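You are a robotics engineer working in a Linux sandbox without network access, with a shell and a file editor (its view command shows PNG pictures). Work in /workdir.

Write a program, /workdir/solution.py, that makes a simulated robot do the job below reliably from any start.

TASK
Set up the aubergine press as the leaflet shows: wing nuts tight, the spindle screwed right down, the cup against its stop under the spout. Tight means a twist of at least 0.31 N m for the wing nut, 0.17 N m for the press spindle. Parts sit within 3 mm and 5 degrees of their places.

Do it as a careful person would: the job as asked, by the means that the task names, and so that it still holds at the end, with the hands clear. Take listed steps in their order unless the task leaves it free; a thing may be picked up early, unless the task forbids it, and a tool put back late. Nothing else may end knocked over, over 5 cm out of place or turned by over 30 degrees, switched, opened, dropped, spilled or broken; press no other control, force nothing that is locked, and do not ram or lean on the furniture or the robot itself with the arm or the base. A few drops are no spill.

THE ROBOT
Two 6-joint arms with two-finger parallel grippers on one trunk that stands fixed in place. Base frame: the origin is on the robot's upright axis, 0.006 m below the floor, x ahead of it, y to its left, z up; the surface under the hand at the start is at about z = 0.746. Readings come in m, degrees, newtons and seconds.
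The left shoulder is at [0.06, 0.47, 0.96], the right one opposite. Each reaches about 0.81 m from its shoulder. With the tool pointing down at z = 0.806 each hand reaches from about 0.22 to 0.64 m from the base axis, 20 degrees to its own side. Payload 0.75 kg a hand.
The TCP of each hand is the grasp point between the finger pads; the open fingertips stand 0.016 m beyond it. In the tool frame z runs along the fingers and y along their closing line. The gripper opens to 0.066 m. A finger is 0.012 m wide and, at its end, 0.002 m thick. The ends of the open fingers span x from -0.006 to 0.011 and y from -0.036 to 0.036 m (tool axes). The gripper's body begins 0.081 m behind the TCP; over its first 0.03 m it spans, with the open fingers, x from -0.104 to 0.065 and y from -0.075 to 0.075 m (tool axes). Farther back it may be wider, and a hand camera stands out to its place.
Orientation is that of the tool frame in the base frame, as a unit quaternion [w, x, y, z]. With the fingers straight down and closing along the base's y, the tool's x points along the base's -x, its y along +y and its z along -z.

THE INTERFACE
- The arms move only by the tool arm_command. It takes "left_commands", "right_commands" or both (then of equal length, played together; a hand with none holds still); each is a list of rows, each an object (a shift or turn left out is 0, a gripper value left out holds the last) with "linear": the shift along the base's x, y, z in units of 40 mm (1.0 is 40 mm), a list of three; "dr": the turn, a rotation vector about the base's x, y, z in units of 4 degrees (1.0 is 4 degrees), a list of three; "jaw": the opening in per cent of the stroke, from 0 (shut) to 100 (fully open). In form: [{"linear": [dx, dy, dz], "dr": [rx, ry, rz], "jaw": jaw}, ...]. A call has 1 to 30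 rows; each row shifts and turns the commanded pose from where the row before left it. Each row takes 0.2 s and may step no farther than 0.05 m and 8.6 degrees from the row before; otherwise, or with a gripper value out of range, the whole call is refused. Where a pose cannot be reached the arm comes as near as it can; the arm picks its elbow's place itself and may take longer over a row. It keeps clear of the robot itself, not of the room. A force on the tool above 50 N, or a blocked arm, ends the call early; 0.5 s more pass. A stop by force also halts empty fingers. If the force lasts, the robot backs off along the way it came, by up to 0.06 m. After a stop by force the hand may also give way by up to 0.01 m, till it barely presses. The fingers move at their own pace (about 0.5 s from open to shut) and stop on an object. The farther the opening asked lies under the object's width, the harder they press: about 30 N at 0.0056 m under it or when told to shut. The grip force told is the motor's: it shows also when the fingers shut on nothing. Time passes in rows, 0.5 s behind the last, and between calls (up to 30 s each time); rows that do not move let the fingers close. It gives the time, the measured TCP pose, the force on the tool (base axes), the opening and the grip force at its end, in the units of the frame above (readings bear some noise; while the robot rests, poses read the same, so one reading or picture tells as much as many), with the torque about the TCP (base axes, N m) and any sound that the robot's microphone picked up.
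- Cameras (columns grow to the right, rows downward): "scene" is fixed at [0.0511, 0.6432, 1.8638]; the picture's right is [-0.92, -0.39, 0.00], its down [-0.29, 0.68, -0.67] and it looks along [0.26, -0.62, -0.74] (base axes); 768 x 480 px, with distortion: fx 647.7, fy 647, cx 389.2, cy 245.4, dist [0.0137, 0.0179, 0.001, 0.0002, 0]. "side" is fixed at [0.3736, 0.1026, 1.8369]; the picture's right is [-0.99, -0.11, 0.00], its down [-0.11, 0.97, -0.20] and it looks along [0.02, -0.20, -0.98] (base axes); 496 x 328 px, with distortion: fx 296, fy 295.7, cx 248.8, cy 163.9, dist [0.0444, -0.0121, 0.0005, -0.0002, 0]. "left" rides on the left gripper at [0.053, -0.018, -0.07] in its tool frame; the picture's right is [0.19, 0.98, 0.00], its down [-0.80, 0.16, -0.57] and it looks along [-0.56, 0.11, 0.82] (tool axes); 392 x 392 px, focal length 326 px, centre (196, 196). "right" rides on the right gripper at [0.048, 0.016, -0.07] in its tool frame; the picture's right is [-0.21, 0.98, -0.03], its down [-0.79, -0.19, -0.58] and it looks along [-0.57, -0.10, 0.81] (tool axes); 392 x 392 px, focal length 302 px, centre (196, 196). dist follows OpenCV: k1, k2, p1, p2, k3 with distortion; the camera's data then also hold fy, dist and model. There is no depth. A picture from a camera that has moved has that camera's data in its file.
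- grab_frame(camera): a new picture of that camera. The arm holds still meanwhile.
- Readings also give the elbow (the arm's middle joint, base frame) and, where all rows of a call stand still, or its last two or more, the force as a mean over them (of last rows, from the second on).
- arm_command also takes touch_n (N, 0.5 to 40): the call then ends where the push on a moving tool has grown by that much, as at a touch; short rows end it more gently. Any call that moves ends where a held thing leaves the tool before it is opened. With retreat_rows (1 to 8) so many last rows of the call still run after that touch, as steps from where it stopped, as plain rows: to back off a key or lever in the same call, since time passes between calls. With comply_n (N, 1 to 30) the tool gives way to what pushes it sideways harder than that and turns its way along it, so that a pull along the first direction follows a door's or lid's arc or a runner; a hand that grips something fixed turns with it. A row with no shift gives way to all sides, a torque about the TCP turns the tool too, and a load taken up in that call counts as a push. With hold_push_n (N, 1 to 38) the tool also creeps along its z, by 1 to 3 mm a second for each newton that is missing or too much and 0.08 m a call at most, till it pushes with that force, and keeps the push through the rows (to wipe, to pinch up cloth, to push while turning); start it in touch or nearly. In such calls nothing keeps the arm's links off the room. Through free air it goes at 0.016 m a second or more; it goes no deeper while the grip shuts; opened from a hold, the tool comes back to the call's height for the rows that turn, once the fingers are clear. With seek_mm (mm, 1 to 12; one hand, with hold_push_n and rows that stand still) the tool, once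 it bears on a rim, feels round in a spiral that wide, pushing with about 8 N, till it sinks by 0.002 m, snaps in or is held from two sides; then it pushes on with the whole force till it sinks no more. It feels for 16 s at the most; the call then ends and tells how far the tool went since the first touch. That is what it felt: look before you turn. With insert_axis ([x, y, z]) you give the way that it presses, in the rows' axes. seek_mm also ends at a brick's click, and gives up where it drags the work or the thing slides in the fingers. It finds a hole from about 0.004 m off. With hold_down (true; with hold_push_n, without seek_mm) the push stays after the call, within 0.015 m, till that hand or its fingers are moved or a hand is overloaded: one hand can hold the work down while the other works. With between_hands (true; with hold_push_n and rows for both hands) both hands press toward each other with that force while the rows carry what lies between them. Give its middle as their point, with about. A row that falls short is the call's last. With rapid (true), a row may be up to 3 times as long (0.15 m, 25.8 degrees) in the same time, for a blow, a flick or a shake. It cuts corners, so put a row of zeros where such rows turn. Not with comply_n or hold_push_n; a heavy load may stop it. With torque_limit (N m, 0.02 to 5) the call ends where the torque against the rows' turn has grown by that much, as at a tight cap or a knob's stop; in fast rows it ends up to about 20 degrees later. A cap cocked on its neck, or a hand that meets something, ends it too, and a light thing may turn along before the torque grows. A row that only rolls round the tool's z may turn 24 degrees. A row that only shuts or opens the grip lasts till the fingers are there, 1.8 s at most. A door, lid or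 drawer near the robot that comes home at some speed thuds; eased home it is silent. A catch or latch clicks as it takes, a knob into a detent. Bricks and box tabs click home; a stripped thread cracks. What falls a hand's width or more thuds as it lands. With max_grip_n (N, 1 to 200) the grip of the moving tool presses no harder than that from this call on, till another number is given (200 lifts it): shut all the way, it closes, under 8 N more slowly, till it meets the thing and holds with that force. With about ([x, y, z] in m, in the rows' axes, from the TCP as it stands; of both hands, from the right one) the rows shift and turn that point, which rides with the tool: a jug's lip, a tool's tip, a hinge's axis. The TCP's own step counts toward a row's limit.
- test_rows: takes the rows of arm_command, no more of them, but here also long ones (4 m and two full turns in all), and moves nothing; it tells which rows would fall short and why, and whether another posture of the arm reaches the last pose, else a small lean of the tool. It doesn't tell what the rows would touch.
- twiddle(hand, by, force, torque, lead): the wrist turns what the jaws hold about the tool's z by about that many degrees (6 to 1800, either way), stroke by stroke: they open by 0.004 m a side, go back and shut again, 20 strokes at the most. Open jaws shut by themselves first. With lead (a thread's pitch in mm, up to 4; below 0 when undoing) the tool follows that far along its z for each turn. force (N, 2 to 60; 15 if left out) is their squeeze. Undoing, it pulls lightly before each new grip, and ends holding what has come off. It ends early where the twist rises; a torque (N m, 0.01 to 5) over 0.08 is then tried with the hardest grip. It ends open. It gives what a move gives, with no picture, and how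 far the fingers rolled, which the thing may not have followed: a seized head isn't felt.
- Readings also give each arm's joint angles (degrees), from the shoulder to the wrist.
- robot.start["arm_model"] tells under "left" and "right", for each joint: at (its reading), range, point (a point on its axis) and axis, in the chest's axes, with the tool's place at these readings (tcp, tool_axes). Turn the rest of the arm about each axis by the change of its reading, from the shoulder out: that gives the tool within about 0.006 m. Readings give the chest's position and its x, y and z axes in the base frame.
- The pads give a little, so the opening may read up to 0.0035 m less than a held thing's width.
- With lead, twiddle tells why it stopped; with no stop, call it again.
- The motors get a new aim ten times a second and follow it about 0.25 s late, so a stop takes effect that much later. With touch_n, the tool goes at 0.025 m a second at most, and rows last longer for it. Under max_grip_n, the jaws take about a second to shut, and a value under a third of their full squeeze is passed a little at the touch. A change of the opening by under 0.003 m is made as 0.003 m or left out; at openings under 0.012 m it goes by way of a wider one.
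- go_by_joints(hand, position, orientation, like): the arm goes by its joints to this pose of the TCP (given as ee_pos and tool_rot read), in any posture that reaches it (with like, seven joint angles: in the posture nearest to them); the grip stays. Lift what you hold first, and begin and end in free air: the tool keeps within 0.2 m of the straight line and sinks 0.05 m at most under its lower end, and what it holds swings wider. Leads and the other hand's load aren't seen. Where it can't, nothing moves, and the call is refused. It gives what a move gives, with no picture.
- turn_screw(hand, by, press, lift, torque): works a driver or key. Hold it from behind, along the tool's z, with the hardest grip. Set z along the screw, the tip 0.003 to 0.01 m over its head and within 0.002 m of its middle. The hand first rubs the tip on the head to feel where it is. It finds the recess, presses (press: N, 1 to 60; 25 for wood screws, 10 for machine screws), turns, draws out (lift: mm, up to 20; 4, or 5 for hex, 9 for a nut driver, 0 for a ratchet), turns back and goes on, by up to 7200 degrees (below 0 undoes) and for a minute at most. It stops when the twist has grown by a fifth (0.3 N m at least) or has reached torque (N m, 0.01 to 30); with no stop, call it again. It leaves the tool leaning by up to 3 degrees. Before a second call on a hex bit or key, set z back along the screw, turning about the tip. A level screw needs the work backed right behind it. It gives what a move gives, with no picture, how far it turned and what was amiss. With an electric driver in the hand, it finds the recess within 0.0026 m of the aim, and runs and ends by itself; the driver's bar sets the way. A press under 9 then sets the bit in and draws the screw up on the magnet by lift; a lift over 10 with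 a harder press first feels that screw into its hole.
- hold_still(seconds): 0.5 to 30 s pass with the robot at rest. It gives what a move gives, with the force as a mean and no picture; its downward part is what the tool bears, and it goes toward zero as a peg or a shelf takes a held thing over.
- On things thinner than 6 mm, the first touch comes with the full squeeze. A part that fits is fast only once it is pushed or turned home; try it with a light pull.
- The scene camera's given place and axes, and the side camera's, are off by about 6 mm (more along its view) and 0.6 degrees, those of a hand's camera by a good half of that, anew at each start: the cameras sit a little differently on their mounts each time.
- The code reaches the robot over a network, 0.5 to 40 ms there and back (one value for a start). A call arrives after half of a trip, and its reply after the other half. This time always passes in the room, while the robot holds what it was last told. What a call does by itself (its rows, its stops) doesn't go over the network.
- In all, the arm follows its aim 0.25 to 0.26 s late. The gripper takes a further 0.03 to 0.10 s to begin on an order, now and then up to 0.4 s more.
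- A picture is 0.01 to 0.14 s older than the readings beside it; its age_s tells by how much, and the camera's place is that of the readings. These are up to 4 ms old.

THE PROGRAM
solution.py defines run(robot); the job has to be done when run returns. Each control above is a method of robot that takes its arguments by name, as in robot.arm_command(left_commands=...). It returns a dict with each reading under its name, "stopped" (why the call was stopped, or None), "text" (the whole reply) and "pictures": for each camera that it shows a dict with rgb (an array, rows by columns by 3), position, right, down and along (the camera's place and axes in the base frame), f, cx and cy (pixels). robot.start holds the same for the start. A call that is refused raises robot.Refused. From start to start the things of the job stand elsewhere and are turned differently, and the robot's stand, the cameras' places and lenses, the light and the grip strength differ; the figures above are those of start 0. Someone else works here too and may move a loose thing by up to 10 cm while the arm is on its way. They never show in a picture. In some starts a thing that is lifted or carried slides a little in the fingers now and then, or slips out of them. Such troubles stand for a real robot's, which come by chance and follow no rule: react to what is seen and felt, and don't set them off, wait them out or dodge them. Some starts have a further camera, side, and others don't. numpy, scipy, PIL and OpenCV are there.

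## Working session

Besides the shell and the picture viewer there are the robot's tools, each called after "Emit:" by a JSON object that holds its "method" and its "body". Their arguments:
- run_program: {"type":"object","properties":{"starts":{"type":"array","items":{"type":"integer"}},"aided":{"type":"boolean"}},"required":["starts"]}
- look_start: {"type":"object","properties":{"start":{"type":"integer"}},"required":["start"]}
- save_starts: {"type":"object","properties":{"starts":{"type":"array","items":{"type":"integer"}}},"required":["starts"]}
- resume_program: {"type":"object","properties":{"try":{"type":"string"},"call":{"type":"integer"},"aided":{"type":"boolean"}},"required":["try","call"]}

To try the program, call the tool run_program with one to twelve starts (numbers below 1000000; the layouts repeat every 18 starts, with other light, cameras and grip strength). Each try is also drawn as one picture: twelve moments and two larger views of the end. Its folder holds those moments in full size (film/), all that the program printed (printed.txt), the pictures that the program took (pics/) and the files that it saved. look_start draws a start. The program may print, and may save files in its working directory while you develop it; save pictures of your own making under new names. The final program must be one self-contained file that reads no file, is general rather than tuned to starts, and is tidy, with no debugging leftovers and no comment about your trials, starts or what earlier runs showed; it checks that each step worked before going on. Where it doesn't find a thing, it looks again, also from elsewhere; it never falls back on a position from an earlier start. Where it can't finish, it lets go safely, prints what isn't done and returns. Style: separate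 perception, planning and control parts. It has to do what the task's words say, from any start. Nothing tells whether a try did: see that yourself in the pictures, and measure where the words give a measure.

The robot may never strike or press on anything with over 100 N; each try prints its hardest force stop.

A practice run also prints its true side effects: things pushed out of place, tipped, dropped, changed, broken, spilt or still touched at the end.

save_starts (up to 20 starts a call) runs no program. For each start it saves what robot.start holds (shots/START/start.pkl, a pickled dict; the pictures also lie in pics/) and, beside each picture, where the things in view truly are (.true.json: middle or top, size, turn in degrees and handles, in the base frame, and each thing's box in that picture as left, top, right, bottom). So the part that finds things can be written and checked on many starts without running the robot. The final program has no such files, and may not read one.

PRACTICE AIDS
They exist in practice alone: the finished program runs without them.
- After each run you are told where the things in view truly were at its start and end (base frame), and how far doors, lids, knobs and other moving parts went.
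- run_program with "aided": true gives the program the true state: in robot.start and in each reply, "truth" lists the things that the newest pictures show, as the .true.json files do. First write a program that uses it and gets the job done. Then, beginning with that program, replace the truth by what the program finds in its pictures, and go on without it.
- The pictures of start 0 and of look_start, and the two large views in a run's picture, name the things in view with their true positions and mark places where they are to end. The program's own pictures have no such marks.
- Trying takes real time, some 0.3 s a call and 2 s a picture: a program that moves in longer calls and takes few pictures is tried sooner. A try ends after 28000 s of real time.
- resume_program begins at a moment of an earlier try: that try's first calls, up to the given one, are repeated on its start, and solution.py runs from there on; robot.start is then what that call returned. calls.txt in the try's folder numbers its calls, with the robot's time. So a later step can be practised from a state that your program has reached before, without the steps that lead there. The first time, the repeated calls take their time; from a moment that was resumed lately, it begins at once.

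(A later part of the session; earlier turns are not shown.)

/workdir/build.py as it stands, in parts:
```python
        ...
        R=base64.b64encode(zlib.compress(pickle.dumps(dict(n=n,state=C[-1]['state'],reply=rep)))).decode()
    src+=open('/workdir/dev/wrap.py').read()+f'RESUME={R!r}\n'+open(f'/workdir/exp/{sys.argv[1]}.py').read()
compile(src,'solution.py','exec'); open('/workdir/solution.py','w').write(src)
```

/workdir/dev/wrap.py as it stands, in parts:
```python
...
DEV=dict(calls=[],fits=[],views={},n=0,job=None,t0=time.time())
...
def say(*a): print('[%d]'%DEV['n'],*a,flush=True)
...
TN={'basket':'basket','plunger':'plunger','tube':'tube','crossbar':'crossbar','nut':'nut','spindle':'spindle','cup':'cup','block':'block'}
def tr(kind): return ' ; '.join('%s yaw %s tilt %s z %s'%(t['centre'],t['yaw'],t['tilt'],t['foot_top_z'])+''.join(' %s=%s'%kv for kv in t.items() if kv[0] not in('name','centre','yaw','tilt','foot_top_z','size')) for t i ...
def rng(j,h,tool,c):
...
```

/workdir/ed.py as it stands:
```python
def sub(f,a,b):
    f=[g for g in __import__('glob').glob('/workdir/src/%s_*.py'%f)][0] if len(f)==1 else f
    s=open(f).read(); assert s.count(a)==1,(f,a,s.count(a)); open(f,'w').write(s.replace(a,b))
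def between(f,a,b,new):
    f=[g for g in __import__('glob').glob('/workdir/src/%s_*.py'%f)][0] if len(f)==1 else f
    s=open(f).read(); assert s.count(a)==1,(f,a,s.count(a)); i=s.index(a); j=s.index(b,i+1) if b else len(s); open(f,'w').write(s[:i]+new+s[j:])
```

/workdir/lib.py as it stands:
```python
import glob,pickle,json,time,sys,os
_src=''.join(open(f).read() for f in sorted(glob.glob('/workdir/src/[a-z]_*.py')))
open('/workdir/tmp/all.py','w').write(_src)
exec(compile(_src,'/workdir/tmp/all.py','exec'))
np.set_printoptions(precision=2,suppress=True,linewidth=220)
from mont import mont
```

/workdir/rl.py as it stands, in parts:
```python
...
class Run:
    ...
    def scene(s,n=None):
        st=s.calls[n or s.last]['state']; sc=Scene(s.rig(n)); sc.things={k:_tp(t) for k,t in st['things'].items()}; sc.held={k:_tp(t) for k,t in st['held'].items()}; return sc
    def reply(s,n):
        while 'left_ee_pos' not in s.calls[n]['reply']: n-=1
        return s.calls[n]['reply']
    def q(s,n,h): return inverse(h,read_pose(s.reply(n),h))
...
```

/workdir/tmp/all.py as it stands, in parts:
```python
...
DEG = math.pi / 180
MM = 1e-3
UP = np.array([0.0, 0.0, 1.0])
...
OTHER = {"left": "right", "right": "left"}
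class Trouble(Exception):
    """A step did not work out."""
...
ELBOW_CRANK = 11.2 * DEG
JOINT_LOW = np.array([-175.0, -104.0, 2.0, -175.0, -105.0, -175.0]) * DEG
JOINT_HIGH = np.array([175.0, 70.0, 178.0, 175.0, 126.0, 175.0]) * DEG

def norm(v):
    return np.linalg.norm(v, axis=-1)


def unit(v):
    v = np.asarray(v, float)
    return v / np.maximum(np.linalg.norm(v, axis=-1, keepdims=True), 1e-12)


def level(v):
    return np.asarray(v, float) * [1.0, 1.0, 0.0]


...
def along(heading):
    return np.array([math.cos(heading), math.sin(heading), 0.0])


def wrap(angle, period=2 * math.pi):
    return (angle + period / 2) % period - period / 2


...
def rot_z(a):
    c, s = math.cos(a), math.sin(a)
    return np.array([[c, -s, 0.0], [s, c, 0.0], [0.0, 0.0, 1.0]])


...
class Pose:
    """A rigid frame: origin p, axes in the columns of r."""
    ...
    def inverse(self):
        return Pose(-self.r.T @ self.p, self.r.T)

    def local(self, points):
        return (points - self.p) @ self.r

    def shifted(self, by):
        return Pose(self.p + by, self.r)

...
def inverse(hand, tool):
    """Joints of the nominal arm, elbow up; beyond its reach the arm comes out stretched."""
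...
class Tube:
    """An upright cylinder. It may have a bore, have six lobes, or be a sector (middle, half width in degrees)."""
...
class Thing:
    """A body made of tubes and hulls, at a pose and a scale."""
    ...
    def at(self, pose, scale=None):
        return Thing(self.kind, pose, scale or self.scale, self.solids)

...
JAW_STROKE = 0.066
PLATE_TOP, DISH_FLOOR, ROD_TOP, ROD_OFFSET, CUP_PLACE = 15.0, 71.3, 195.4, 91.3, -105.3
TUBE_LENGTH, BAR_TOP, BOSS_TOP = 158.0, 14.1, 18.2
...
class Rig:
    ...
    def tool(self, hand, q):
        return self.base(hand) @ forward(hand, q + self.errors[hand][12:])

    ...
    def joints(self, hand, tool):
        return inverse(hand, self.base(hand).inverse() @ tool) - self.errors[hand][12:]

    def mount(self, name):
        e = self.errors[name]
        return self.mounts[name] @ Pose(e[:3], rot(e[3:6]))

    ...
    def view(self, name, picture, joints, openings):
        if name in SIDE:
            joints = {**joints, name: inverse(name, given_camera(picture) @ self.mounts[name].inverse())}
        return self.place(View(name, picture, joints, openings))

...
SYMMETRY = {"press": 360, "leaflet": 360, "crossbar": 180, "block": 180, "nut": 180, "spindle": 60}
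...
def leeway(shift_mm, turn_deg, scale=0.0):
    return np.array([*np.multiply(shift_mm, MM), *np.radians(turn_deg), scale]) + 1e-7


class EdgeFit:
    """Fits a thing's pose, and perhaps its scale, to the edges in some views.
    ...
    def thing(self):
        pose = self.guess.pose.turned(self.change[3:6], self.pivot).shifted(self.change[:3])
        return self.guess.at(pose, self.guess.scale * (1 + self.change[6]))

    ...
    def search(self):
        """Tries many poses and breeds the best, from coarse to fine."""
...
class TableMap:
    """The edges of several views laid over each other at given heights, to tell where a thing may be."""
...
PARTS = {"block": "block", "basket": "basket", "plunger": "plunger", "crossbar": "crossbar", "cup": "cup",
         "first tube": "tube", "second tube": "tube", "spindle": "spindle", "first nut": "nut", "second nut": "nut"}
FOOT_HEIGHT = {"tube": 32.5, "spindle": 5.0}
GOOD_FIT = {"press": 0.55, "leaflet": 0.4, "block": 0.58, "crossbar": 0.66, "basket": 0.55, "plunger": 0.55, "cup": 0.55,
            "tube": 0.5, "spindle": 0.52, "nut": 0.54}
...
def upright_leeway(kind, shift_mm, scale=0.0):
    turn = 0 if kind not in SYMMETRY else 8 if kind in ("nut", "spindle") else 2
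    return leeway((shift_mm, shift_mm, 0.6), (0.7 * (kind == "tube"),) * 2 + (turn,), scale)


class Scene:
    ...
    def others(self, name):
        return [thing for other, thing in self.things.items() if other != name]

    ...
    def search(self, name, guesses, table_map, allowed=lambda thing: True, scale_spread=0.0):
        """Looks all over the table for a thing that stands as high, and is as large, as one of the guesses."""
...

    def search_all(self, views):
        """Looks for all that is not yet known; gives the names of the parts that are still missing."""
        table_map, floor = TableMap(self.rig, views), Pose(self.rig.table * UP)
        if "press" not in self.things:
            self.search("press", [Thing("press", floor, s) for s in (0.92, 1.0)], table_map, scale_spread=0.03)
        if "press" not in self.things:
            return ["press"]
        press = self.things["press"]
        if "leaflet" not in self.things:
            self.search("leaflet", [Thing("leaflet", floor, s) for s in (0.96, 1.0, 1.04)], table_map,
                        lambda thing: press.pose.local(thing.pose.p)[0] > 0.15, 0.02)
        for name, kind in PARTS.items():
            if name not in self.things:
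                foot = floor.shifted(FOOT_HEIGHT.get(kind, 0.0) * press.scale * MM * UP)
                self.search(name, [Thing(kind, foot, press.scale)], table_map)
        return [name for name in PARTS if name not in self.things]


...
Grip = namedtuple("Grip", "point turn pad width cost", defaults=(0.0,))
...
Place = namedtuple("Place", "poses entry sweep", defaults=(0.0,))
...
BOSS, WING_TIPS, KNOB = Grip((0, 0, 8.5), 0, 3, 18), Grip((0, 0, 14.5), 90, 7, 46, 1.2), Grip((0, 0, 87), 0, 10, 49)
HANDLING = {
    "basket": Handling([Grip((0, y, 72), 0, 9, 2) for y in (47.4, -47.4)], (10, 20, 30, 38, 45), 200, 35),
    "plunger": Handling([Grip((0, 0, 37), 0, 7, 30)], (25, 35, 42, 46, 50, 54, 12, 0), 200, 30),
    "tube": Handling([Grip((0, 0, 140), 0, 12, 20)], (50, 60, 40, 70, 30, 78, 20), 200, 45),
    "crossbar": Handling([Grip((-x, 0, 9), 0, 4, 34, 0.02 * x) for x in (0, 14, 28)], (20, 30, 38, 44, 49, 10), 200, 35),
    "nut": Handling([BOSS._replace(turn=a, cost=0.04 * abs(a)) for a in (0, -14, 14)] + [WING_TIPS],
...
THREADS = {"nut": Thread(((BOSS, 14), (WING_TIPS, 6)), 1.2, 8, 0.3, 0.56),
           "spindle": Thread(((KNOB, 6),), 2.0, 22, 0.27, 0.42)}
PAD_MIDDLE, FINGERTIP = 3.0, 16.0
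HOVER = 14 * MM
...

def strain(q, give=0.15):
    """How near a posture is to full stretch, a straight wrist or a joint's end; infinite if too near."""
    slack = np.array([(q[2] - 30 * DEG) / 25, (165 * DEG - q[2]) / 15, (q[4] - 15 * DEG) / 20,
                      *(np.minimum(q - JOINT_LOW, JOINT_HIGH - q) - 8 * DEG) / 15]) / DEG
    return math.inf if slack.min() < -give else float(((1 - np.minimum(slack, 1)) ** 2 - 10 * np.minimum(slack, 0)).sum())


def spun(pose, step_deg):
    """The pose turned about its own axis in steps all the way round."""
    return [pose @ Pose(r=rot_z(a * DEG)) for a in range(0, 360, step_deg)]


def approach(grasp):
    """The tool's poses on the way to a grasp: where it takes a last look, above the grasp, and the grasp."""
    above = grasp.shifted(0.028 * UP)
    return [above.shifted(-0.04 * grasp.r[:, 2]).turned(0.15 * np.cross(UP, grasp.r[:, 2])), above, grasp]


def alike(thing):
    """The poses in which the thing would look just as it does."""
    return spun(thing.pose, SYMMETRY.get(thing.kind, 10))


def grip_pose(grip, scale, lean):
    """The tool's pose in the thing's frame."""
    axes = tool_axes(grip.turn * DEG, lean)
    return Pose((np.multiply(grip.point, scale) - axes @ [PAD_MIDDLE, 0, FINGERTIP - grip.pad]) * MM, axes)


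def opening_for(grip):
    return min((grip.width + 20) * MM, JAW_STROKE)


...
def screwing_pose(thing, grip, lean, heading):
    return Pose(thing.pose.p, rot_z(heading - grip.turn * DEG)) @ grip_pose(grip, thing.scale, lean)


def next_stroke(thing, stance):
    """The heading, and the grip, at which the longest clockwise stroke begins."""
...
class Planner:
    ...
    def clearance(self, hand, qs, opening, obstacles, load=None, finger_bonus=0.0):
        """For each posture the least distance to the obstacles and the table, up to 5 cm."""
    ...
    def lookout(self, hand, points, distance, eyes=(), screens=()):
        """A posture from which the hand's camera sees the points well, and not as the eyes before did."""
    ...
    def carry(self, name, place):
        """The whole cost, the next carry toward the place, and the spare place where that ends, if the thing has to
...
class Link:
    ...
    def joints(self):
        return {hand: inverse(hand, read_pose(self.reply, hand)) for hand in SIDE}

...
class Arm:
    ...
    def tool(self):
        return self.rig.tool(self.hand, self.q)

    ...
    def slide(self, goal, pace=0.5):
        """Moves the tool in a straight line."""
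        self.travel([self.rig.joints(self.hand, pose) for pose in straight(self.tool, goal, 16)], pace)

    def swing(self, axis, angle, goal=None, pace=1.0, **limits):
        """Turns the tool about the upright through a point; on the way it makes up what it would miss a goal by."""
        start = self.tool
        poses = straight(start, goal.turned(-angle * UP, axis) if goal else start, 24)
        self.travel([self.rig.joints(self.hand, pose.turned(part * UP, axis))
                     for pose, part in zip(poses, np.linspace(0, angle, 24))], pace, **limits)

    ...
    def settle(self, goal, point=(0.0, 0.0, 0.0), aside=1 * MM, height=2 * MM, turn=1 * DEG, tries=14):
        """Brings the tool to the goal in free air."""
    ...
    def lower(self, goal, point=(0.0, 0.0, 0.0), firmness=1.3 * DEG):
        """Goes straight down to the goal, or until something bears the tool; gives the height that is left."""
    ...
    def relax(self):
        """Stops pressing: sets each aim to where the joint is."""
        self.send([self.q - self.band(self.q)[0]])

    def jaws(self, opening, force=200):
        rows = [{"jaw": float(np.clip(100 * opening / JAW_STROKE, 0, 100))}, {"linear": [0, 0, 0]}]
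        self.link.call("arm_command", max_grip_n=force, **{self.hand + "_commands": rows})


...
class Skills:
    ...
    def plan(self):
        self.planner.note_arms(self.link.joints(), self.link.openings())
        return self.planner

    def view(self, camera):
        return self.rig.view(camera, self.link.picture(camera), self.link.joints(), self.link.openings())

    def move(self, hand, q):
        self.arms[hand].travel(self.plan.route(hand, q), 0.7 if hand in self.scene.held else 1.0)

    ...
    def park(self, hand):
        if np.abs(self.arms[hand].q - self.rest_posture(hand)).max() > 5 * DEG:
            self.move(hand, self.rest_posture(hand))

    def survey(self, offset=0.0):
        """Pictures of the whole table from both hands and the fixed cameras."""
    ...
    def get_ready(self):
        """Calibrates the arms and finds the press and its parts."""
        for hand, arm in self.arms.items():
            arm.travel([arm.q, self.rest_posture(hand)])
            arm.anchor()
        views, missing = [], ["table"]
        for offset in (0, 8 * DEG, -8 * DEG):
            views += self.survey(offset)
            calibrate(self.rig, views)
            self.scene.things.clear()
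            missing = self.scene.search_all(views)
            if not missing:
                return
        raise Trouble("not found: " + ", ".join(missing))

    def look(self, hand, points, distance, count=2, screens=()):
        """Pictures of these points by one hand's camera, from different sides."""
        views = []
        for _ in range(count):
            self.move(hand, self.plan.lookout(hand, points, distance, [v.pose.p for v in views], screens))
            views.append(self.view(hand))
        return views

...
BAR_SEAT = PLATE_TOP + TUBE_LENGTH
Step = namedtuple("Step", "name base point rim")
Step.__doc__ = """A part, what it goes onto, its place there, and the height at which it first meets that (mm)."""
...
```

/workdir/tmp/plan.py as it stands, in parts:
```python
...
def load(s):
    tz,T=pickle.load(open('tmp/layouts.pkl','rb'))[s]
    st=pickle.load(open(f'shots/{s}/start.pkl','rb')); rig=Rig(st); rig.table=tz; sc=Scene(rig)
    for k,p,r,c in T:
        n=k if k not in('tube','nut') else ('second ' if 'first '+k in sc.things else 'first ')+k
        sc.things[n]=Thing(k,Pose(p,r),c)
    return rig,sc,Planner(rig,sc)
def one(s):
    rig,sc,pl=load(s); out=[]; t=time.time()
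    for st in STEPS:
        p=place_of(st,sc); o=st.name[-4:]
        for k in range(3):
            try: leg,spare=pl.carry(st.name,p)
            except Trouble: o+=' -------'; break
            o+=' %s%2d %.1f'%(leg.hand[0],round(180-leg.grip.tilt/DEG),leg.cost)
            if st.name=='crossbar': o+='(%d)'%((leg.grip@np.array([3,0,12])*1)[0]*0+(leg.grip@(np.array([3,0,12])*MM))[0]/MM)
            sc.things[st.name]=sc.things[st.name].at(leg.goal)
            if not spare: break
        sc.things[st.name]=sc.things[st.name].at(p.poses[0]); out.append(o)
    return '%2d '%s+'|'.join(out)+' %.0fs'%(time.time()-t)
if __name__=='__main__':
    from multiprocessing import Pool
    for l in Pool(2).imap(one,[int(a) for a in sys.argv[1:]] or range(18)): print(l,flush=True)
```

```bash
cd /workdir && python3 - <<'E'
from ed import *
sub('f','Grip((0, y, 72), 0, 9, 2)','Grip((0, y, 72), 0, 9, 4)')
between('h','    def look(self',None,'''    def look(self, hand, points, distance, count=2, screens=(), views=()):
        """Adds pictures of these points by one hand's camera, each from another side."""
        views = list(views)
        for _ in range(count):
            self.move(hand, self.plan.lookout(hand, points, distance, [v.pose.p for v in views], screens))
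            views.append(self.view(hand))
        return views

    def refit(self, name, views, spread):
        """Corrects where a thing stands; tells whether all the views show it there."""
        fit = self.scene.fit(name, self.scene.things[name], views, spread)
        if fit and fit.weakest > 0.75 * GOOD_FIT[fit.thing.kind]:
            self.scene.things[name] = fit.thing
            return True
        return False

    def refit_held(self, hand, views, spread):
        fit = EdgeFit(self.rig, self.scene.held[hand], views, spread, self.scene.others(None), hand)
        if fit.quality > 0.9 * GOOD_FIT[fit.thing.kind]:
            self.scene.held[hand] = fit.thing
            return True
        return False

    def find(self, name):
        """Looks for a thing that is not where it was: about that place first, then all over the table."""
        last = self.scene.things[name]
        hand = "left" if last.pose.p[1] > -0.05 else "right"
        self.park(OTHER[hand])
        below = level(last.pose.p) + self.rig.table * UP
        around = np.array([below + 0.08 * along(a * DEG) + 0.02 * UP for a in range(0, 360, 45)])
        views = self.look(hand, around, 0.36, 3, [Thing("zone", Pose(below), solids=[Tube(130, 0, 60)])])
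        if not self.scene.search_again(name, views + [self.view(camera) for camera in self.fixed_cameras]):
            self.park(hand)
            if not self.scene.search_again(name, self.survey()):
                raise Trouble(f"the {name} is not to be found")

    def reach(self, name, hand, hold, opening):
        """Takes two close looks at a thing and sets the open fingers about it; tells whether it was at its place."""
        arm, things = self.arms[hand], self.scene.things
        self.park(OTHER[hand])
        arm.jaws(JAW_STROKE)
        eye = approach(things[name].pose @ hold)[0] @ self.rig.mount(hand).p
        self.move(hand, self.plan.lookout(hand, things[name].surface()[::4], 0.19, [eye]))
        views = [self.view(hand)]
        if not self.refit(name, views, upright_leeway(PARTS[name], 2)):
            return False
        self.move(hand, self.rig.joints(hand, approach(things[name].pose @ hold)[0]))
        if not self.refit(name, views + [self.view(hand)], upright_leeway(PARTS[name], 2)):
            return False
        _, above, grasp = approach(things[name].pose @ hold)
        arm.jaws(opening)
        arm.slide(above)
        arm.settle(above, aside=1.5 * MM, height=4 * MM)
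        arm.slide(grasp.shifted(2 * MM * UP), 0.25)
        arm.settle(grasp, height=1.3 * MM)
        return True

    def grasp(self, hand, thing, grip):
        """Shuts the fingers; tells whether they stopped at the thing's width."""
        arm = self.arms[hand]
        arm.jaws(0.0, HANDLING[thing.kind].force)
        say("opening %.1f for %.1f" % (arm.opening / MM, grip.width * thing.scale))
        return arm.opening > 1 * MM and -4.5 < arm.opening / MM - grip.width * thing.scale < 3 + 0.1 * grip.width

    def take(self, name, leg):
        """Picks a thing up; tells whether that worked."""
        hand, things = leg.hold.hand, self.scene.things
        arm = self.arms[hand]
        things[name] = things[name].at(leg.start)
        if not self.reach(name, hand, leg.hold.tool, opening_for(leg.hold.grip)):
            return False
        if not self.grasp(hand, things[name], leg.hold.grip):
            arm.jaws(opening_for(leg.hold.grip))
            self.withdraw(hand)
            return False
        held = arm.tool.inverse() @ things[name].pose
        held = held.shifted([0, leg.hold.tool.inverse().p[1] - held.p[1], 0])
        self.scene.held[hand] = things.pop(name).at(held)
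        arm.slide(arm.tool.shifted(HANDLING[PARTS[name]].lift * MM * UP), 0.3)
        self.refit_held(hand, [self.view(hand)], leeway((1.5, 1, 1.5), (3, 3, 3)))
        return True

    def measure(self, hand, base, points):
        """Sees, with both hands' cameras, where the held thing is against its base."""
        views = self.look(OTHER[hand], points, 0.17 + norm(np.ptp(points, axis=0)) / 2, views=[self.view(hand)])
        self.park(OTHER[hand])
        if base:
            self.refit(base, views, leeway((1.5, 1.5, 1), (0, 0, 0.3 * (base in SYMMETRY))))
        return any(self.refit_held(hand, views, leeway((2 * wide,) * 3, (3 * wide,) * 3)) for wide in (1, 3))

    def tool_for(self, hand, pose):
        """The tool's pose that brings the held thing to this pose."""
        return pose @ self.scene.held[hand].pose.inverse()

    def withdraw(self, hand):
        away, above, _ = approach(self.arms[hand].tool)
        self.arms[hand].slide(above, 0.3)
        self.arms[hand].slide(away)

    def let_go(self, hand, name):
        arm = self.arms[hand]
        arm.relax()
        held, width = self.scene.held.pop(hand), arm.opening
        self.scene.things[name] = held.at(arm.tool @ held.pose)
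        arm.jaws(width + 8 * MM)
        arm.jaws(width + 21 * MM)
        self.withdraw(hand)

    def insert(self, hand, base, seat, depth):
        """Lowers the held thing into its seat, a pose in its base's frame, which it enters from this height."""
        arm = self.arms[hand]
        for _ in range(4):
            pose = self.scene.things[base].pose @ seat if base else seat
            self.move(hand, self.rig.joints(hand, self.tool_for(hand, pose).shifted((depth + HOVER) * UP)))
            surface = self.scene.held[hand].at(pose.shifted((depth + HOVER / 2) * UP)).surface()
            if not self.measure(hand, base, surface[surface[:, 2] < surface[:, 2].min() + 0.03][::3]):
                continue
            pose = self.scene.things[base].pose @ seat if base else seat
            goal, point = self.tool_for(hand, pose), self.scene.held[hand].pose.p
            arm.slide(goal.shifted((depth + 8 * MM) * UP), 0.3)
            arm.settle(goal.shifted((depth + 5 * MM) * UP), point, aside=0.7 * MM, turn=0.8 * DEG)
            if depth > 15 * MM:
                if arm.lower(goal.shifted((depth - 9 * MM) * UP), point) > 0:
                    say("blocked at the rim")
                    arm.slide(goal.shifted((depth + HOVER) * UP), 0.3)
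                    continue
                arm.slide(goal.shifted(6 * MM * UP), 0.3)
            left = arm.lower(goal.shifted(-10 * MM * UP), point) - 10 * MM
            say("left %.1f" % (left / MM), tr(self.scene.held[hand].kind))
            if left < 4 * MM and (self.scene.held[hand].kind not in THREADS or self.engage(hand)):
                return
            arm.slide(arm.tool.shifted((depth + HOVER) * UP), 0.3)
        raise Trouble("it does not go into its seat")

    def engage(self, hand):
        """Turns the held thing into its thread; tells whether it then withstands a light pull."""
        arm = self.arms[hand]
        start, axis = arm.tool, arm.tool @ self.scene.held[hand].pose.p
        angle = -self.plan.room_to_turn(hand, axis)
        arm.swing(axis, angle, start.turned(angle * UP, axis).shifted(-3 * MM * UP), 0.5)
        low = arm.tool
        arm.slide(low.shifted(10 * MM * UP), 0.2)
        risen = arm.tool.p[2] - low.p[2]
        say("engage %.0f risen %.1f" % (angle / DEG, risen / MM), tr(self.scene.held[hand].kind), arm.opening)
        arm.relax()
        return risen < 5 * MM

    def push_home(self, hand, pose):
        """Slides the held thing, which stands on something, to this pose."""
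        arm, point = self.arms[hand], self.scene.held[hand].pose.p
        goal = self.tool_for(hand, pose)
        goal = goal.shifted((arm.tool.p[2] - goal.p[2] + 1.5 * MM) * UP)
        arm.slide(goal.shifted(4 * MM * unit(level(arm.tool.p - goal.p))), 0.15)
        arm.settle(goal, point, aside=0.7 * MM, tries=8)
        arm.lower(goal.shifted(-8 * MM * UP), point)

    def screw_down(self, name):
        """Turns a started nut or spindle, stroke by stroke, until it is tight."""
        things, stance = self.scene.things, self.plan.stance(name)
        arm, thread = self.arms[stance.hand], THREADS[PARTS[name]]
        say("STANCE", stance.hand, "%.2f" % stance.cost, np.degrees(stance[2:]))
        heading, grip = next_stroke(things[name], stance)
        hold = things[name].pose.inverse() @ screwing_pose(things[name], grip, stance.lean, heading)
        if not self.reach(name, arm.hand, hold, JAW_STROKE):
            raise Trouble(f"the {name} is not on its thread")
        bears = False
        for _ in range(int(16 * thread.travel / thread.pitch)):
            grip = self.swing_back(name, stance)
            if self.grasp(arm.hand, things[name], grip):
                before = arm.heading
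                twists = self.stroke(arm, things[name].pose.p, stance.low, thread, bears)
                turned = wrap(arm.heading - before)
                say("stroke %.0f" % (turned / DEG), np.array(twists), things[name].pose.p / MM, "%.0f" % (things[name].pose.yaw / DEG), tr(PARTS[name], things[name].pose.p))
                sunk = thread.pitch * MM * turned / (2 * math.pi)
                things[name] = things[name].at(things[name].pose.turned(turned * UP).shifted(sunk * UP))
                bears = twists[-1] > thread.snug
                arm.relax()
                if is_tight(twists, thread):
                    arm.jaws(JAW_STROKE)
                    return self.withdraw(arm.hand)
            arm.jaws(JAW_STROKE)
        raise Trouble(f"the {name} does not get tight")

    def swing_back(self, name, stance):
        """Takes the open fingers to where the next stroke begins, as the hand's camera sees it; gives the grip."""
        arm, things = self.arms[stance.hand], self.scene.things
        heading, grip = next_stroke(things[name], stance)
        for _ in range(3):
            arm.swing(things[name].pose.p, wrap(heading - arm.heading),
                      screwing_pose(things[name], grip, stance.lean, heading), 1.2)
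            views, planned = [self.view(arm.hand)], heading
            if not any(self.refit(name, views, leeway((wide, wide, wide), (0, 0, 8 * wide))) for wide in (0.7, 2.5)):
                raise Trouble(f"the {name} is not between the fingers")
            heading, grip = next_stroke(things[name], stance)
            if abs(heading - planned) < 6 * DEG:
                break
        arm.settle(screwing_pose(things[name], grip, stance.lean, heading), (0, 0, 0), 1.2 * MM, 1.5 * MM, 2 * DEG, 8)
        return grip

    @staticmethod
    def stroke(arm, axis, end, thread, bears):
        """Turns to the end heading, in small steps once the thing bears; gives the twist after each step."""
        twists = [arm.twist]
        if not bears:
            try:
                arm.swing(axis, wrap(end - arm.heading), torque_limit=0.12)
                return [arm.twist]
            except Halted:
                pass
        while wrap(arm.heading - end) > 2 * DEG and not is_tight(twists, thread):
            arm.swing(axis, -5 * DEG, pace=0.5)
            twists.append(arm.twist)
            say("   step", tr("", axis), self_text(arm))
        return twists


def is_tight(twists, thread):
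    """Whether the twist has reached its mark, or has stayed near it while the fingers began to slip."""
    firm = [twist for twist in twists[1:] if twist > thread.snug]
    return len(firm) >= 2 and twists[-1] > thread.tight or len(firm) >= 5


''')
between('i','Step = namedtuple',None,'''Step = namedtuple("Step", "name base point rim run_up", defaults=(0.0,))
Step.__doc__ = """A part, what it goes onto, its place there, the height at which it first meets that, and how far
in front of its place it is set down (mm)."""
STEPS = (
    Step("basket", "press", (0, 0, DISH_FLOOR), 81),
    Step("plunger", "basket", (0, 0, 53), 81),
    Step("first tube", "press", (0, ROD_OFFSET, PLATE_TOP), ROD_TOP),
    Step("second tube", "press", (0, -ROD_OFFSET, PLATE_TOP), ROD_TOP),
    Step("crossbar", "press", (0, 0, BAR_SEAT), ROD_TOP),
    Step("first nut", "press", (0, ROD_OFFSET, ROD_TOP), ROD_TOP),
    Step("second nut", "press", (0, -ROD_OFFSET, ROD_TOP), ROD_TOP),
    Step("spindle", "crossbar", (0, 0, BOSS_TOP), BOSS_TOP),
    Step("cup", "press", (CUP_PLACE + 1, 0, PLATE_TOP), PLATE_TOP, 24),
)


def place_of(step, scene):
    base, kind = scene.things[step.base], PARTS[step.name]
    poses = spun(Pose(base.point(*step.point), rot_z(base.pose.yaw + 90 * DEG)), 180 if kind == "crossbar" else 10)
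    entry = base.pose.r @ [-step.run_up, 0, step.rim - step.point[2]] * base.scale * MM + HOVER * UP
    return Place(poses, entry, -30 * DEG * (kind in THREADS))


class Job(Skills):
    def deal(self, first, second):
        """Shares two like parts between their two places in the easier way."""
        things = self.scene.things
        twins, costs = (things[first.name], things[second.name]), []
        for order in (twins, twins[::-1]):
            things[first.name], things[second.name] = order
            costs.append(self.plan.carry(first.name, place_of(first, self.scene))[0])
            del things[first.name]
            costs[-1] += self.plan.carry(second.name, place_of(second, self.scene))[0]
        say("deal", np.array(costs))
        things[first.name], things[second.name] = twins if costs[0] <= costs[1] else twins[::-1]

    def bring(self, step):
        """Carries a part to its seat, by way of the table if it has to change hands; gives the hand that did it."""
        things = self.scene.things
        for _ in range(8):
            place = place_of(step, self.scene)
            cost, leg, spare = self.plan.carry(step.name, place)
            if cost == math.inf:
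                raise Trouble(f"no hand can carry the {step.name} from where it lies")
            hand = leg.hold.hand
            say("LEG", step.name, hand, "%.2f" % leg.cost, "relay" if spare else "", "lean %.0f" % (180 - leg.hold.tool.tilt / DEG), leg.hold.grip)
            if not self.take(step.name, leg):
                self.find(step.name)
            elif spare:
                self.insert(hand, None, leg.goal, 0.0)
                self.let_go(hand, step.name)
                things[step.name] = things[step.name].at(leg.goal)
            else:
                inward = things[step.base].pose.inverse()
                self.insert(hand, step.base, inward @ leg.goal.shifted(level(place.entry)), place.entry[2] - HOVER)
                if step.run_up:
                    self.push_home(hand, things[step.base].pose @ inward @ leg.goal)
                self.let_go(hand, step.name)
                return hand
        raise Trouble(f"the {step.name} could not be fetched")

    def in_place(self, step, hand):
        """Looks whether a part sits where it belongs."""
        things, kind = self.scene.things, PARTS[step.name]
        points = things[step.name].surface()[::4]
        self.arms[hand].jaws(JAW_STROKE)
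        views = self.look(hand, points, 0.14 + norm(np.ptp(points, axis=0)) / 2, views=[self.view(hand)])
        self.refit(step.base, views, leeway((1.5, 1.5, 1), (0, 0, 0.3 * (step.base in SYMMETRY))))
        spread = upright_leeway(kind, 2) + leeway((0, 0, 1), (1, 1, 0))
        if not any(self.refit(step.name, views, wide * spread) for wide in (1, 3)):
            self.find(step.name)
        offset = things[step.name].pose.p - things[step.base].point(*step.point)
        say("CHECK", step.name, offset / MM, "tilt %.1f" % (things[step.name].pose.tilt / DEG), tr(kind, things[step.name].pose.p))
        return norm(level(offset)) < 3 * MM and -8 * MM < offset[2] < 3 * MM and things[step.name].pose.tilt < 4 * DEG

    def assemble(self, step):
        for _ in range(3):
            if self.in_place(step, self.bring(step)):
                if PARTS[step.name] in THREADS:
                    self.screw_down(step.name)
                return
        raise Trouble(f"the {step.name} does not stay in its place")

    def work(self, first=0):
        for step, following in list(zip(STEPS, STEPS[1:] + STEPS[:1]))[first:]:
            say("=====", step.name, "clock %.0f" % self.link.reply["clock"])
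            if PARTS[step.name] == PARTS[following.name]:
                self.deal(step, following)
            self.assemble(step)
''')
between('e','    def search_all(',None,'''    def search_part(self, name, table_map):
        kind, scale = PARTS[name], self.things["press"].scale
        feet = [Pose((self.rig.table + height * scale * MM) * UP) for height in FOOT_HEIGHTS.get(kind, (0.0,))]
        return self.search(name, [Thing(kind, foot, scale) for foot in feet], table_map)

    def search_again(self, name, views):
        last = self.things.pop(name)
        found = self.search_part(name, TableMap(self.rig, views))
        self.things.setdefault(name, last)
        return found is not None

    def search_all(self, views):
        """Looks for the press and all about it; gives the names of the parts that are missing."""
        table_map, floor = TableMap(self.rig, views), Pose(self.rig.table * UP)
        self.things.clear()
        if not self.search("press", [Thing("press", floor, s) for s in (0.92, 1.0)], table_map, scale_spread=0.03):
            return ["press"]
        self.search("leaflet", [Thing("leaflet", floor, s) for s in (0.96, 1.0, 1.04)], table_map,
                    lambda thing: self.things["press"].pose.local(thing.pose.p)[0] > 0.15, 0.02)
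        return [name for name in PARTS if not self.search_part(name, table_map)]
''')
sub('e','FOOT_HEIGHT = {"tube": 32.5, "spindle": 5.0}','FOOT_HEIGHTS = {"tube": (32.5, 0.0), "spindle": (5.0,)}')
sub('h','            self.scene.things.clear()\n','')
between('dev/wrap.py','def tr(kind)','def rng','''def tr(kind,near=None):
    T=[t for t in DEV.get('truth',{}).get('now',[]) if kind in t['name']]
    if near is not None and T: T=[min(T,key=lambda t:norm(np.array([*t['centre'][:2],t['foot_top_z'][0]])-near))]
    return ' ; '.join('%s yaw %s tilt %s z %s'%(t['centre'],t['yaw'],t['tilt'],t['foot_top_z'])+''.join(' %s=%s'%kv for kv in t.items() if kv[0] not in('name','centre','yaw','tilt','foot_top_z','size')) for t in T)
def self_text(a):
    r=a.link.reply; return 'head %.1f F %s T %s roll %.2f open %.1f'%(a.heading/DEG,r[a.hand+'_force'],r[a.hand+'_ft_torque'],-a.tool.r[:,2]@r[a.hand+'_ft_torque'],a.opening/MM)
''')
between('tmp/plan.py','def one','if __name__','''def one(s):
    rig,sc,pl=load(s); out=[]; t=time.time()
    for st in STEPS:
        p=place_of(st,sc); o=st.name[-4:]
        for k in range(3):
            cost,leg,spare=pl.carry(st.name,p)
            if cost==math.inf: o+=' -------'; break
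            o+=' %s%2d%s %.1f'%(leg.hold.hand[0],round(180-leg.hold.tool.tilt/DEG),'/%d'%leg.hold.grip.turn if leg.hold.grip.turn else '',leg.cost)
            sc.things[st.name]=sc.things[st.name].at(leg.goal)
            if not spare: break
        sc.things[st.name]=sc.things[st.name].at(p.poses[0])
        if PARTS[st.name] in THREADS:
            try: a=pl.stance(st.name); o+=' [%s%.0f %.0f %.1f]'%(a.hand[0],a.lean/DEG,(a.high-a.low)/DEG,a.cost)
            except Trouble: o+=' [-----]'
        out.append(o)
    return '%2d '%s+'|'.join(out)+' %.0fs'%(time.time()-t)
''')
E
python3 tmp/plan.py
```

```text
 0 sket r38 0.4|nger r42 1.3|tube r40 0.5|tube r50 0.2|sbar r20 0.4| nut l15 0.2 r34 0.4 [r36 96 5.7]| nut ------- [r12 96 5.0]|ndle r25 0.2 [r30 126 4.5]|cup l38 0.8 r30 0.3 9s
 1 sket l30 0.4|nger l35 0.2|tube r50 0.4 l50 0.2|tube r50 0.2|sbar r20 0.2 l49 1.1| nut l28 0.4 [l27 96 5.5]| nut l15 0.2 r34 0.4 [r42 96 5.9]|ndle r53 1.0 [l54 96 6.7]|cup l30 0.2 7s
 2 sket l38 0.5|nger l42 0.4|tube r50 0.3 l50 0.2|tube r50 0.3|sbar r20 0.5 l49 4.5| nut l34 0.5 [l39 96 5.8]| nut l15 0.1 r34 0.6 [r45 96 6.0]|ndle r60 1.3 [l60 84 7.9]|cup l30 0.3 8s
 3 sket r38 0.7|nger l54 1.7|tube r50 0.3 l60 0.5|tube r50 0.2|sbar r38 0.6| nut l40/14 1.9 [l51 84 7.2]| nut l15 0.2 r15 0.1 [r12 96 5.1]|ndle r39 0.4 [r45 96 6.0]|cup l38 1.1 9s
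 4 sket r45 1.0|nger l42 1.6 r35 0.2|tube r78 2.6|tube r50 0.2|sbar r44 0.7| nut l46 1.9 [r54 72 8.2]| nut l15 0.5 r22 0.1 [r15 96 5.2]|ndle r46 0.5 [r48 96 6.2]|cup l43 3.0 9s
 5 sket l45 0.5|nger l46 0.7|tube r50 0.3 l50 0.4|tube r50 0.2|sbar r49 1.2| nut l34 0.8 [l45 96 6.0]| nut l15 0.2 r22 0.2 [r24 96 5.4]|ndle r46 0.6 [r54 96 6.6]|cup l30 0.7 6s
 6 sket l38 0.5|nger l42 1.0|tube r50 0.3 l50 0.2|tube r50 0.2|sbar r49 1.8| nut l34 0.5 [l39 96 5.8]| nut l15 0.2 r28 0.3 [r33 96 5.6]|ndle r53 0.8 [r54 84 7.4]|cup l30 0.2 7s
 7 sket l10 0.0 r20 0.1|nger l35 1.1 r25 0.1|tube r50 2.5|tube r50 0.2|sbar r38 0.5| nut l46 0.9 [r48 84 7.1]| nut l22/90 1.5 r15 0.1 [r12 96 5.0]|ndle r39 0.4 [r48 126 5.4]|cup l38 1.2 8s
 8 sket l45 1.4|nger l50 1.3|tube r50 0.4 l60 0.5|tube r50 0.2|sbar r38 1.0| nut l40 0.9 [l51 96 6.7]| nut l15 0.2 r22 0.1 [r15 96 5.1]|ndle r39 0.4 [r45 96 6.0]|cup l38 0.9 6s
 9 sket l10 0.0 r20 0.1|nger -------|tube r70 1.4|tube r50 0.2|sbar r30 0.4| nut l46/-14 2.3 [r48 96 6.3]| nut l15 0.2 r15 0.0 [r12 96 5.0]|ndle r32 0.3 [r45 126 4.9]|cup l43 2.8 10s
10 sket l45 0.7|nger l46 0.5|tube r50 0.4 l50 0.3|tube r50 0.2|sbar r49 3.1| nut l34 0.6 [l42 96 6.0]| nut l22/-14 1.2 r34 0.5 [r39 96 5.8]|ndle r53 0.8 [r57 72 8.3]|cup l38 1.2 8s
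11 sket r45 1.6|nger l50 1.6|tube r50 0.3 l60 0.4|tube r50 0.2|sbar r49 1.5| nut l40 0.7 [l51 96 6.7]| nut l15 0.1 r28 0.2 [r24 96 5.4]|ndle r46 0.5 [r51 96 6.4]|cup l38 0.7 9s
12 sket l45 1.7|nger l42 1.6 r35 0.2|tube r50 0.4 l60 0.5|tube r50 0.2|sbar r44 0.9| nut l40 0.8 [l48 84 7.1]| nut l22 0.4 r22 0.2 [r21 96 5.3]|ndle r46 0.5 [r48 96 6.3]|cup l38 0.7 8s
13 sket l45 0.6|nger l46 0.5|tube r50 0.3 l50 0.3|tube r50 0.2|sbar r49 0.8| nut l34 0.6 [l45 96 6.0]| nut l15 0.2 r22 0.2 [r24 96 5.4]|ndle r46 0.5 [r54 96 6.6]|cup l30 0.1 6s
14 sket l45 0.8|nger l46 0.8|tube r50 0.4 l50 0.3|tube r50 0.2|sbar r44 1.3| nut l34 0.8 [l42 96 5.9]| nut l15 0.4 r22 0.2 [r24 96 5.4]|ndle r46 0.6 [r54 96 6.7]|cup l30 0.6 6s
15 sket r30 0.2|nger l54 3.6|tube r50 0.4 l60 0.5|tube r50 0.2|sbar r44 1.7| nut l46 0.8 [l51 84 7.4]| nut l34/14 1.6 r22 0.1 [r15 96 5.2]|ndle r39 0.5 [r48 96 6.1]|cup l38 0.9 8s
16 sket r30 0.3|nger l54 1.5|tube r78 2.3|tube r50 0.2|sbar r44 1.0| nut l46 1.3 [l51 96 6.9]| nut l15 0.2 r22 0.1 [r18 96 5.2]|ndle r46 0.6 [r48 96 6.2]|cup l38 0.8 7s
17 sket l45 0.7|nger l46 0.7|tube r50 0.3 l50 0.2|tube r50 0.2|sbar r49 1.8| nut l40 0.8 [l42 96 5.9]| nut l15 0.2 r28 0.3 [r33 96 5.6]|ndle r53 0.8 [r54 84 7.5]|cup l30 0.3 7s
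```

```bash
cd /workdir && python3 -c "
import pickle
s=pickle.load(open('shots/0/start.pkl','rb')); m=s['arm_model']['left']; print([(j['at'],j['range']) for j in m['joints']] if 'joints' in m else m)"; python3 - <<'E'
from rl import *
R=Run('011_start1'); print(R.q(583,'left')/DEG, R.reply(583)['left_joint angles'])
E
```

```text
{'at': [63.97, 43.45, 0.0, 24.95, 0.12, 112.52, 63.89], 'range': [[-175.0, 175.0], [-104.0, 70.0], [0.0, 0.0], [2.0, 178.0], [-175.0, 175.0], [-105.0, 126.0], [-175.0, 175.0]], 'point': [[0.06, 0.47, -0.048], [0.06, 0.47, 0.0], [0.06, 0.47, 0.0], [0.1695, 0.2458, 0.1769], [0.2511, 0.0787, 0.2505], [0.2919, -0.0049, 0.2873], [0.291, -0.0034, 0.1826]], 'axis': [[0.0, 0.0, -1.0], [0.8986, 0.4388, 0.0], [0.0, 0.0, 0.0], [0.8986, 0.4388, 0.0], [-0.408, 0.8355, -0.3682], [0.8989, 0.4381, -0.002], [0.0088, -0.0135, 0.9999]], 'slides': [False, False, False, False, False, False, False], 'tcp': [0.2902, -0.0022, 0.0876], 'tool_axes': [[-1.0, 0.0013, 0.0081], [0.0015, 0.9999, 0.0135], [-0.008, 0.0135, -0.9999]]}
[ 29.04  52.33  31.12  21.78  87.66 -66.77] [29.0, 52.2, 0.0, 31.3, 21.7, 87.6, -66.8]
```

```bash
cd /workdir && grep -n "JOINT_LOW\|JOINT_HIGH" src/[a-z]_*.py; python3 - <<'E'
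from ed import *
between('a','JOINT_LOW =','\n\ndef norm','')
between('f','def strain(','def spun','''def strain(q, give=0.15):
    """How near a posture is to full stretch, a straight wrist or a joint's end; infinite if too near."""
    slack = np.minimum(np.minimum(q - JOINT_LOW, JOINT_HIGH - q) / JOINT_RAMP, 1)
    return math.inf if slack.min() < -give else float(((1 - slack) ** 2 - 10 * np.minimum(slack, 0)).sum())


''')
sub('f','PAD_MIDDLE, FINGERTIP =','''JOINT_LOW = np.radians([-167, -96, 30, -167, 15, -167])
JOINT_HIGH = np.radians([167, 67, 165, 167, 119, 167])
JOINT_RAMP = np.radians([15, 8, 25, 15, 20, 15])
PAD_MIDDLE, FINGERTIP =''')
E
python3 tmp/plan.py
```

```text
src/a_geom.py:35:JOINT_LOW = np.array([-175.0, -104.0, 2.0, -175.0, -105.0, -175.0]) * DEG
src/a_geom.py:36:JOINT_HIGH = np.array([175.0, 70.0, 178.0, 175.0, 126.0, 175.0]) * DEG
src/f_plan.py:61:                      *(np.minimum(q - JOINT_LOW, JOINT_HIGH - q) - 8 * DEG) / 15]) / DEG
 0 sket r30 0.2|nger r42 0.5|tube r40 0.5|tube r50 0.2|sbar r20 0.4| nut l15 0.1 r34 0.4 [r36 96 5.7]| nut ------- [r12 96 5.0]|ndle r25 0.2 [r30 126 4.5]|cup l48 1.5 9s
 1 sket l30 0.4|nger l35 0.2|tube r50 0.4 l50 0.2|tube r50 0.2|sbar r20 0.2 l49 1.1| nut l28 0.4 [l27 96 5.5]| nut l15 0.1 r34 0.5 [r42 96 5.9]|ndle r53 1.0 [l54 96 6.7]|cup l30 0.1 7s
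 2 sket l38 0.5|nger l42 0.4|tube r50 0.3 l50 0.2|tube r50 0.3|sbar r20 0.5 l49 4.2| nut l34 0.5 [l39 96 5.8]| nut l15 0.1 r34 0.6 [r45 96 6.0]|ndle r60 1.3 [l60 84 7.8]|cup l30 0.0 8s
 3 sket r38 0.3|nger l54 1.1|tube r78 1.9|tube r50 0.2|sbar r38 0.6| nut l46/14 1.3 [l54 96 7.0]| nut l15 0.2 r15 0.1 [r12 96 5.1]|ndle r39 0.4 [r45 96 6.0]|cup l30 0.1 6s
 4 sket r45 0.5|nger l42 0.7 r35 0.2|tube r78 2.3|tube r50 0.2|sbar r44 0.7| nut l46 1.9 [r54 84 8.0]| nut l15 0.2 r22 0.1 [r15 96 5.2]|ndle r46 0.5 [r48 96 6.2]|cup l43 0.9 9s
 5 sket l45 0.5|nger l46 0.4|tube r50 0.3 l50 0.4|tube r50 0.2|sbar r49 1.2| nut l40 0.5 [l45 96 6.0]| nut l15 0.2 r22 0.2 [r24 96 5.4]|ndle r46 0.6 [r54 96 6.6]|cup l30 0.0 6s
 6 sket l38 0.5|nger l42 0.3|tube r50 0.3 l50 0.2|tube r50 0.2|sbar r49 1.8| nut l34 0.5 [l39 96 5.8]| nut l15 0.2 r28 0.3 [r33 96 5.6]|ndle r53 0.8 [r54 84 7.3]|cup l30 0.1 7s
 7 sket l10 0.0 r20 0.1|nger l54 1.6|tube r70 2.4|tube r50 0.2|sbar r38 0.5| nut l46 0.9 [r51 96 6.7]| nut l15/90 1.3 r15 0.0 [r12 96 5.0]|ndle r39 0.4 [r48 126 5.4]|cup l38 0.2 8s
 8 sket l45 1.0|nger l50 0.8|tube r78 2.3|tube r50 0.2|sbar r38 1.0| nut l40 0.9 [l48 96 6.5]| nut l15 0.2 r15 0.2 [r15 96 5.1]|ndle r39 0.4 [r45 96 6.0]|cup l30 0.0 6s
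 9 sket l10 0.0 r20 0.1|nger l50 2.2 r25 0.1|tube r78 1.2|tube r50 0.2|sbar r30 0.4| nut l46/-14 2.2 [r45 96 6.2]| nut r40 1.1 [r12 96 5.0]|ndle r32 0.3 [r45 126 4.9]|cup l43 0.9 7s
10 sket l38 0.6|nger l46 0.4|tube r50 0.4 l50 0.3|tube r50 0.2|sbar r49 2.7| nut l34 0.6 [l42 96 6.0]| nut l22 0.4 r34 0.5 [r39 96 5.8]|ndle r53 0.8 [r57 72 8.3]|cup l38 0.3 8s
11 sket r45 0.7|nger l50 0.9|tube r50 0.3 l60 0.4|tube r50 0.2|sbar r49 1.5| nut l40 0.7 [l48 96 6.5]| nut l15 0.1 r28 0.2 [r24 96 5.4]|ndle r46 0.5 [r51 96 6.4]|cup l30 0.2 8s
12 sket l45 1.1|nger l50 1.4|tube r50 0.4 l60 0.5|tube r50 0.2|sbar r44 0.9| nut l40 0.8 [l51 96 6.7]| nut l15 0.1 r22 0.1 [r21 96 5.3]|ndle r46 0.5 [r48 96 6.3]|cup l30 0.1 6s
13 sket l45 0.6|nger l46 0.5|tube r50 0.3 l50 0.3|tube r50 0.2|sbar r49 0.8| nut l34 0.6 [l42 96 6.0]| nut l15 0.2 r22 0.2 [r24 96 5.4]|ndle r46 0.5 [r54 96 6.6]|cup l30 0.1 6s
14 sket l45 0.6|nger l46 0.4|tube r50 0.4 l50 0.3|tube r50 0.2|sbar r49 1.3| nut l34 0.8 [l42 96 5.9]| nut l15 0.1 r22 0.3 [r24 96 5.4]|ndle r46 0.6 [r51 96 6.7]|cup l30 0.0 6s
15 sket r30 0.2|nger l54 1.8|tube r50 0.4 l60 0.5|tube r50 0.2|sbar r44 1.7| nut l46 0.8 [l51 84 7.2]| nut l34 0.8 r22 0.1 [r15 96 5.2]|ndle r39 0.5 [r48 96 6.1]|cup l30 0.2 8s
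16 sket r30 0.2|nger l54 1.1|tube r78 1.8|tube r50 0.2|sbar r44 1.0| nut l46 1.3 [l51 96 6.6]| nut l15 0.2 r22 0.1 [r18 96 5.2]|ndle r46 0.6 [r48 96 6.2]|cup l30 0.2 6s
17 sket l45 0.6|nger l46 0.4|tube r50 0.3 l50 0.2|tube r50 0.2|sbar r49 1.8| nut l40 0.8 [l42 96 5.9]| nut l15 0.1 r28 0.4 [r33 96 5.6]|ndle r53 0.8 [r54 84 7.4]|cup l30 0.1 7s
```

```bash
cd /workdir && ls shots; cat > tmp/t.py <<'E'
import sys; sys.path[:0]=['/workdir','/workdir/tmp']
from plan import *
for s,name in((0,'second nut'),):
    rig,sc,pl=load(s)
    for st in STEPS:
        p=place_of(st,sc)
        if st.name==name: break
        sc.things[st.name]=sc.things[st.name].at(p.poses[0])
    th=sc.things[name]; h='left'
    for turn in (82,90,98):
      for lean in (34,37,40,43,46):
        o=[]; g=grip_pose(WING_TIPS._replace(turn=turn),th.scale,lean*DEG)
        for pose in alike(th):
            qs=[rig.joints(h,t) for t in approach(pose@g)]
            if max(map(strain,qs))<math.inf:
                cl={n:pl.clearance(h,qs,0.062,[t],finger_bonus=3*MM).min() for n,t in sc.things.items() if n!=name}; cl['table']=pl.clearance(h,qs,0.05,[],finger_bonus=3*MM).min()-1e-9
                k=min(cl,key=cl.get); o.append('%d:%s %.0f strain %.1f'%(pose.yaw/DEG,k,cl[k]/MM,max(map(strain,qs))))
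        print(turn,lean,o)
E
python3 tmp/t.py
```

```text
0
1
10
11
12
13
14
15
16
17
2
3
4
5
6
7
8
9
82 34 []
82 37 ['-132:cup -2 strain 2.9']
82 40 ['-132:cup -2 strain 0.9']
82 43 ['-132:cup -3 strain 0.6']
82 46 ['-132:cup -6 strain 0.6']
90 34 []
90 37 ['-132:cup 0 strain 1.1']
90 40 ['-132:cup -1 strain 0.7']
90 43 ['-132:cup -2 strain 0.6']
90 46 ['-132:cup -1 strain 0.9']
98 34 []
98 37 ['-132:cup 5 strain 1.0']
98 40 ['-132:cup 4 strain 0.6']
98 43 ['-132:cup 5 strain 0.7']
98 46 ['-132:cup 5 strain 1.0']
```

Emit:
{"method": "save_starts", "body": {"starts": [18,36,27]}}

```text
shots/18: start.pkl, pics/000_scene.true.json, pics/000_right.true.json, pics/000_left.true.json, pics/000_side.true.json
shots/36: start.pkl, pics/000_scene.true.json, pics/000_right.true.json, pics/000_left.true.json, pics/000_side.true.json
shots/27: start.pkl, pics/000_scene.true.json, pics/000_right.true.json, pics/000_left.true.json, pics/000_side.true.json
```

```bash
cd /workdir && python3 - <<'E'
import json
for s in (0,18,36,9,27):
    T=json.load(open(f'shots/{s}/pics/000_scene.true.json')); T=T if isinstance(T,list) else [v for v in T.values() if isinstance(v,list)][0]
    print(s,[(t['name'].split()[-1][:4],t.get('centre') or t.get('middle'),t.get('yaw')) for t in T])
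E
```

```text
0 [('bask', [0.42, 0.106, 0.787], -104.0), ('plun', [0.544, 0.041, 0.769], -104.0), ('tube', [0.493, -0.374, 0.858], -11.0), ('tube', [0.516, -0.437, 0.858], 5.0), ('cros', [0.285, -0.41, 0.756], -109.0), ('cup', [0.663, 0.167, 0.767], -133.0), ('nut', [0.497, 0.165, 0.758], -104.0), ('nut', [0.646, 0.079, 0.758], -132.0), ('spin', [0.585, -0.49, 0.8], -133.0)]
18 [('bask', [0.42, 0.106, 0.787], -104.0), ('plun', [0.544, 0.041, 0.769], -104.0), ('tube', [0.493, -0.375, 0.858], -11.0), ('tube', [0.515, -0.437, 0.858], 5.0), ('cros', [0.285, -0.41, 0.756], -109.0), ('cup', [0.664, 0.166, 0.767], -133.0), ('nut', [0.497, 0.164, 0.758], -104.0), ('nut', [0.646, 0.079, 0.758], -132.0), ('spin', [0.584, -0.49, 0.8], -133.0), ('bloc', [0.542, -0.447, 0.774], -46.0)]
36 [('bask', [0.42, 0.106, 0.787], -104.0), ('plun', [0.544, 0.041, 0.769], -104.0), ('tube', [0.493, -0.375, 0.858], -11.0), ('tube', [0.515, -0.437, 0.858], 5.0), ('cros', [0.285, -0.41, 0.756], -109.0), ('cup', [0.664, 0.166, 0.767], -133.0), ('nut', [0.497, 0.164, 0.758], -104.0), ('nut', [0.646, 0.079, 0.758], -132.0), ('spin', [0.584, -0.49, 0.8], -133.0), ('bloc', [0.542, -0.447, 0.774], -46.0)]
9 [('bask', [0.527, 0.127, 0.785], -65.0), ('plun', [0.66, 0.046, 0.769], -95.0), ('tube', [0.576, -0.331, 0.854], 102.0), ('tube', [0.571, -0.363, 0.854], -37.0), ('cros', [0.374, -0.39, 0.755], -80.0), ('cup', [0.703, 0.176, 0.766], -60.0), ('nut', [0.452, 0.176, 0.757], -51.0), ('nut', [0.427, 0.131, 0.757], -135.0), ('spin', [0.526, -0.45, 0.798], 128.0)]
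27 [('bask', [0.527, 0.127, 0.785], -65.0), ('plun', [0.66, 0.046, 0.769], -95.0), ('tube', [0.576, -0.33, 0.854], 102.0), ('tube', [0.571, -0.362, 0.854], -37.0), ('cros', [0.375, -0.39, 0.755], -80.0), ('cup', [0.703, 0.176, 0.766], -60.0), ('nut', [0.452, 0.177, 0.757], -51.0), ('nut', [0.427, 0.131, 0.757], -135.0), ('spin', [0.526, -0.45, 0.798], 128.0), ('bloc', [0.556, -0.4, 0.773], -121.0)]
```

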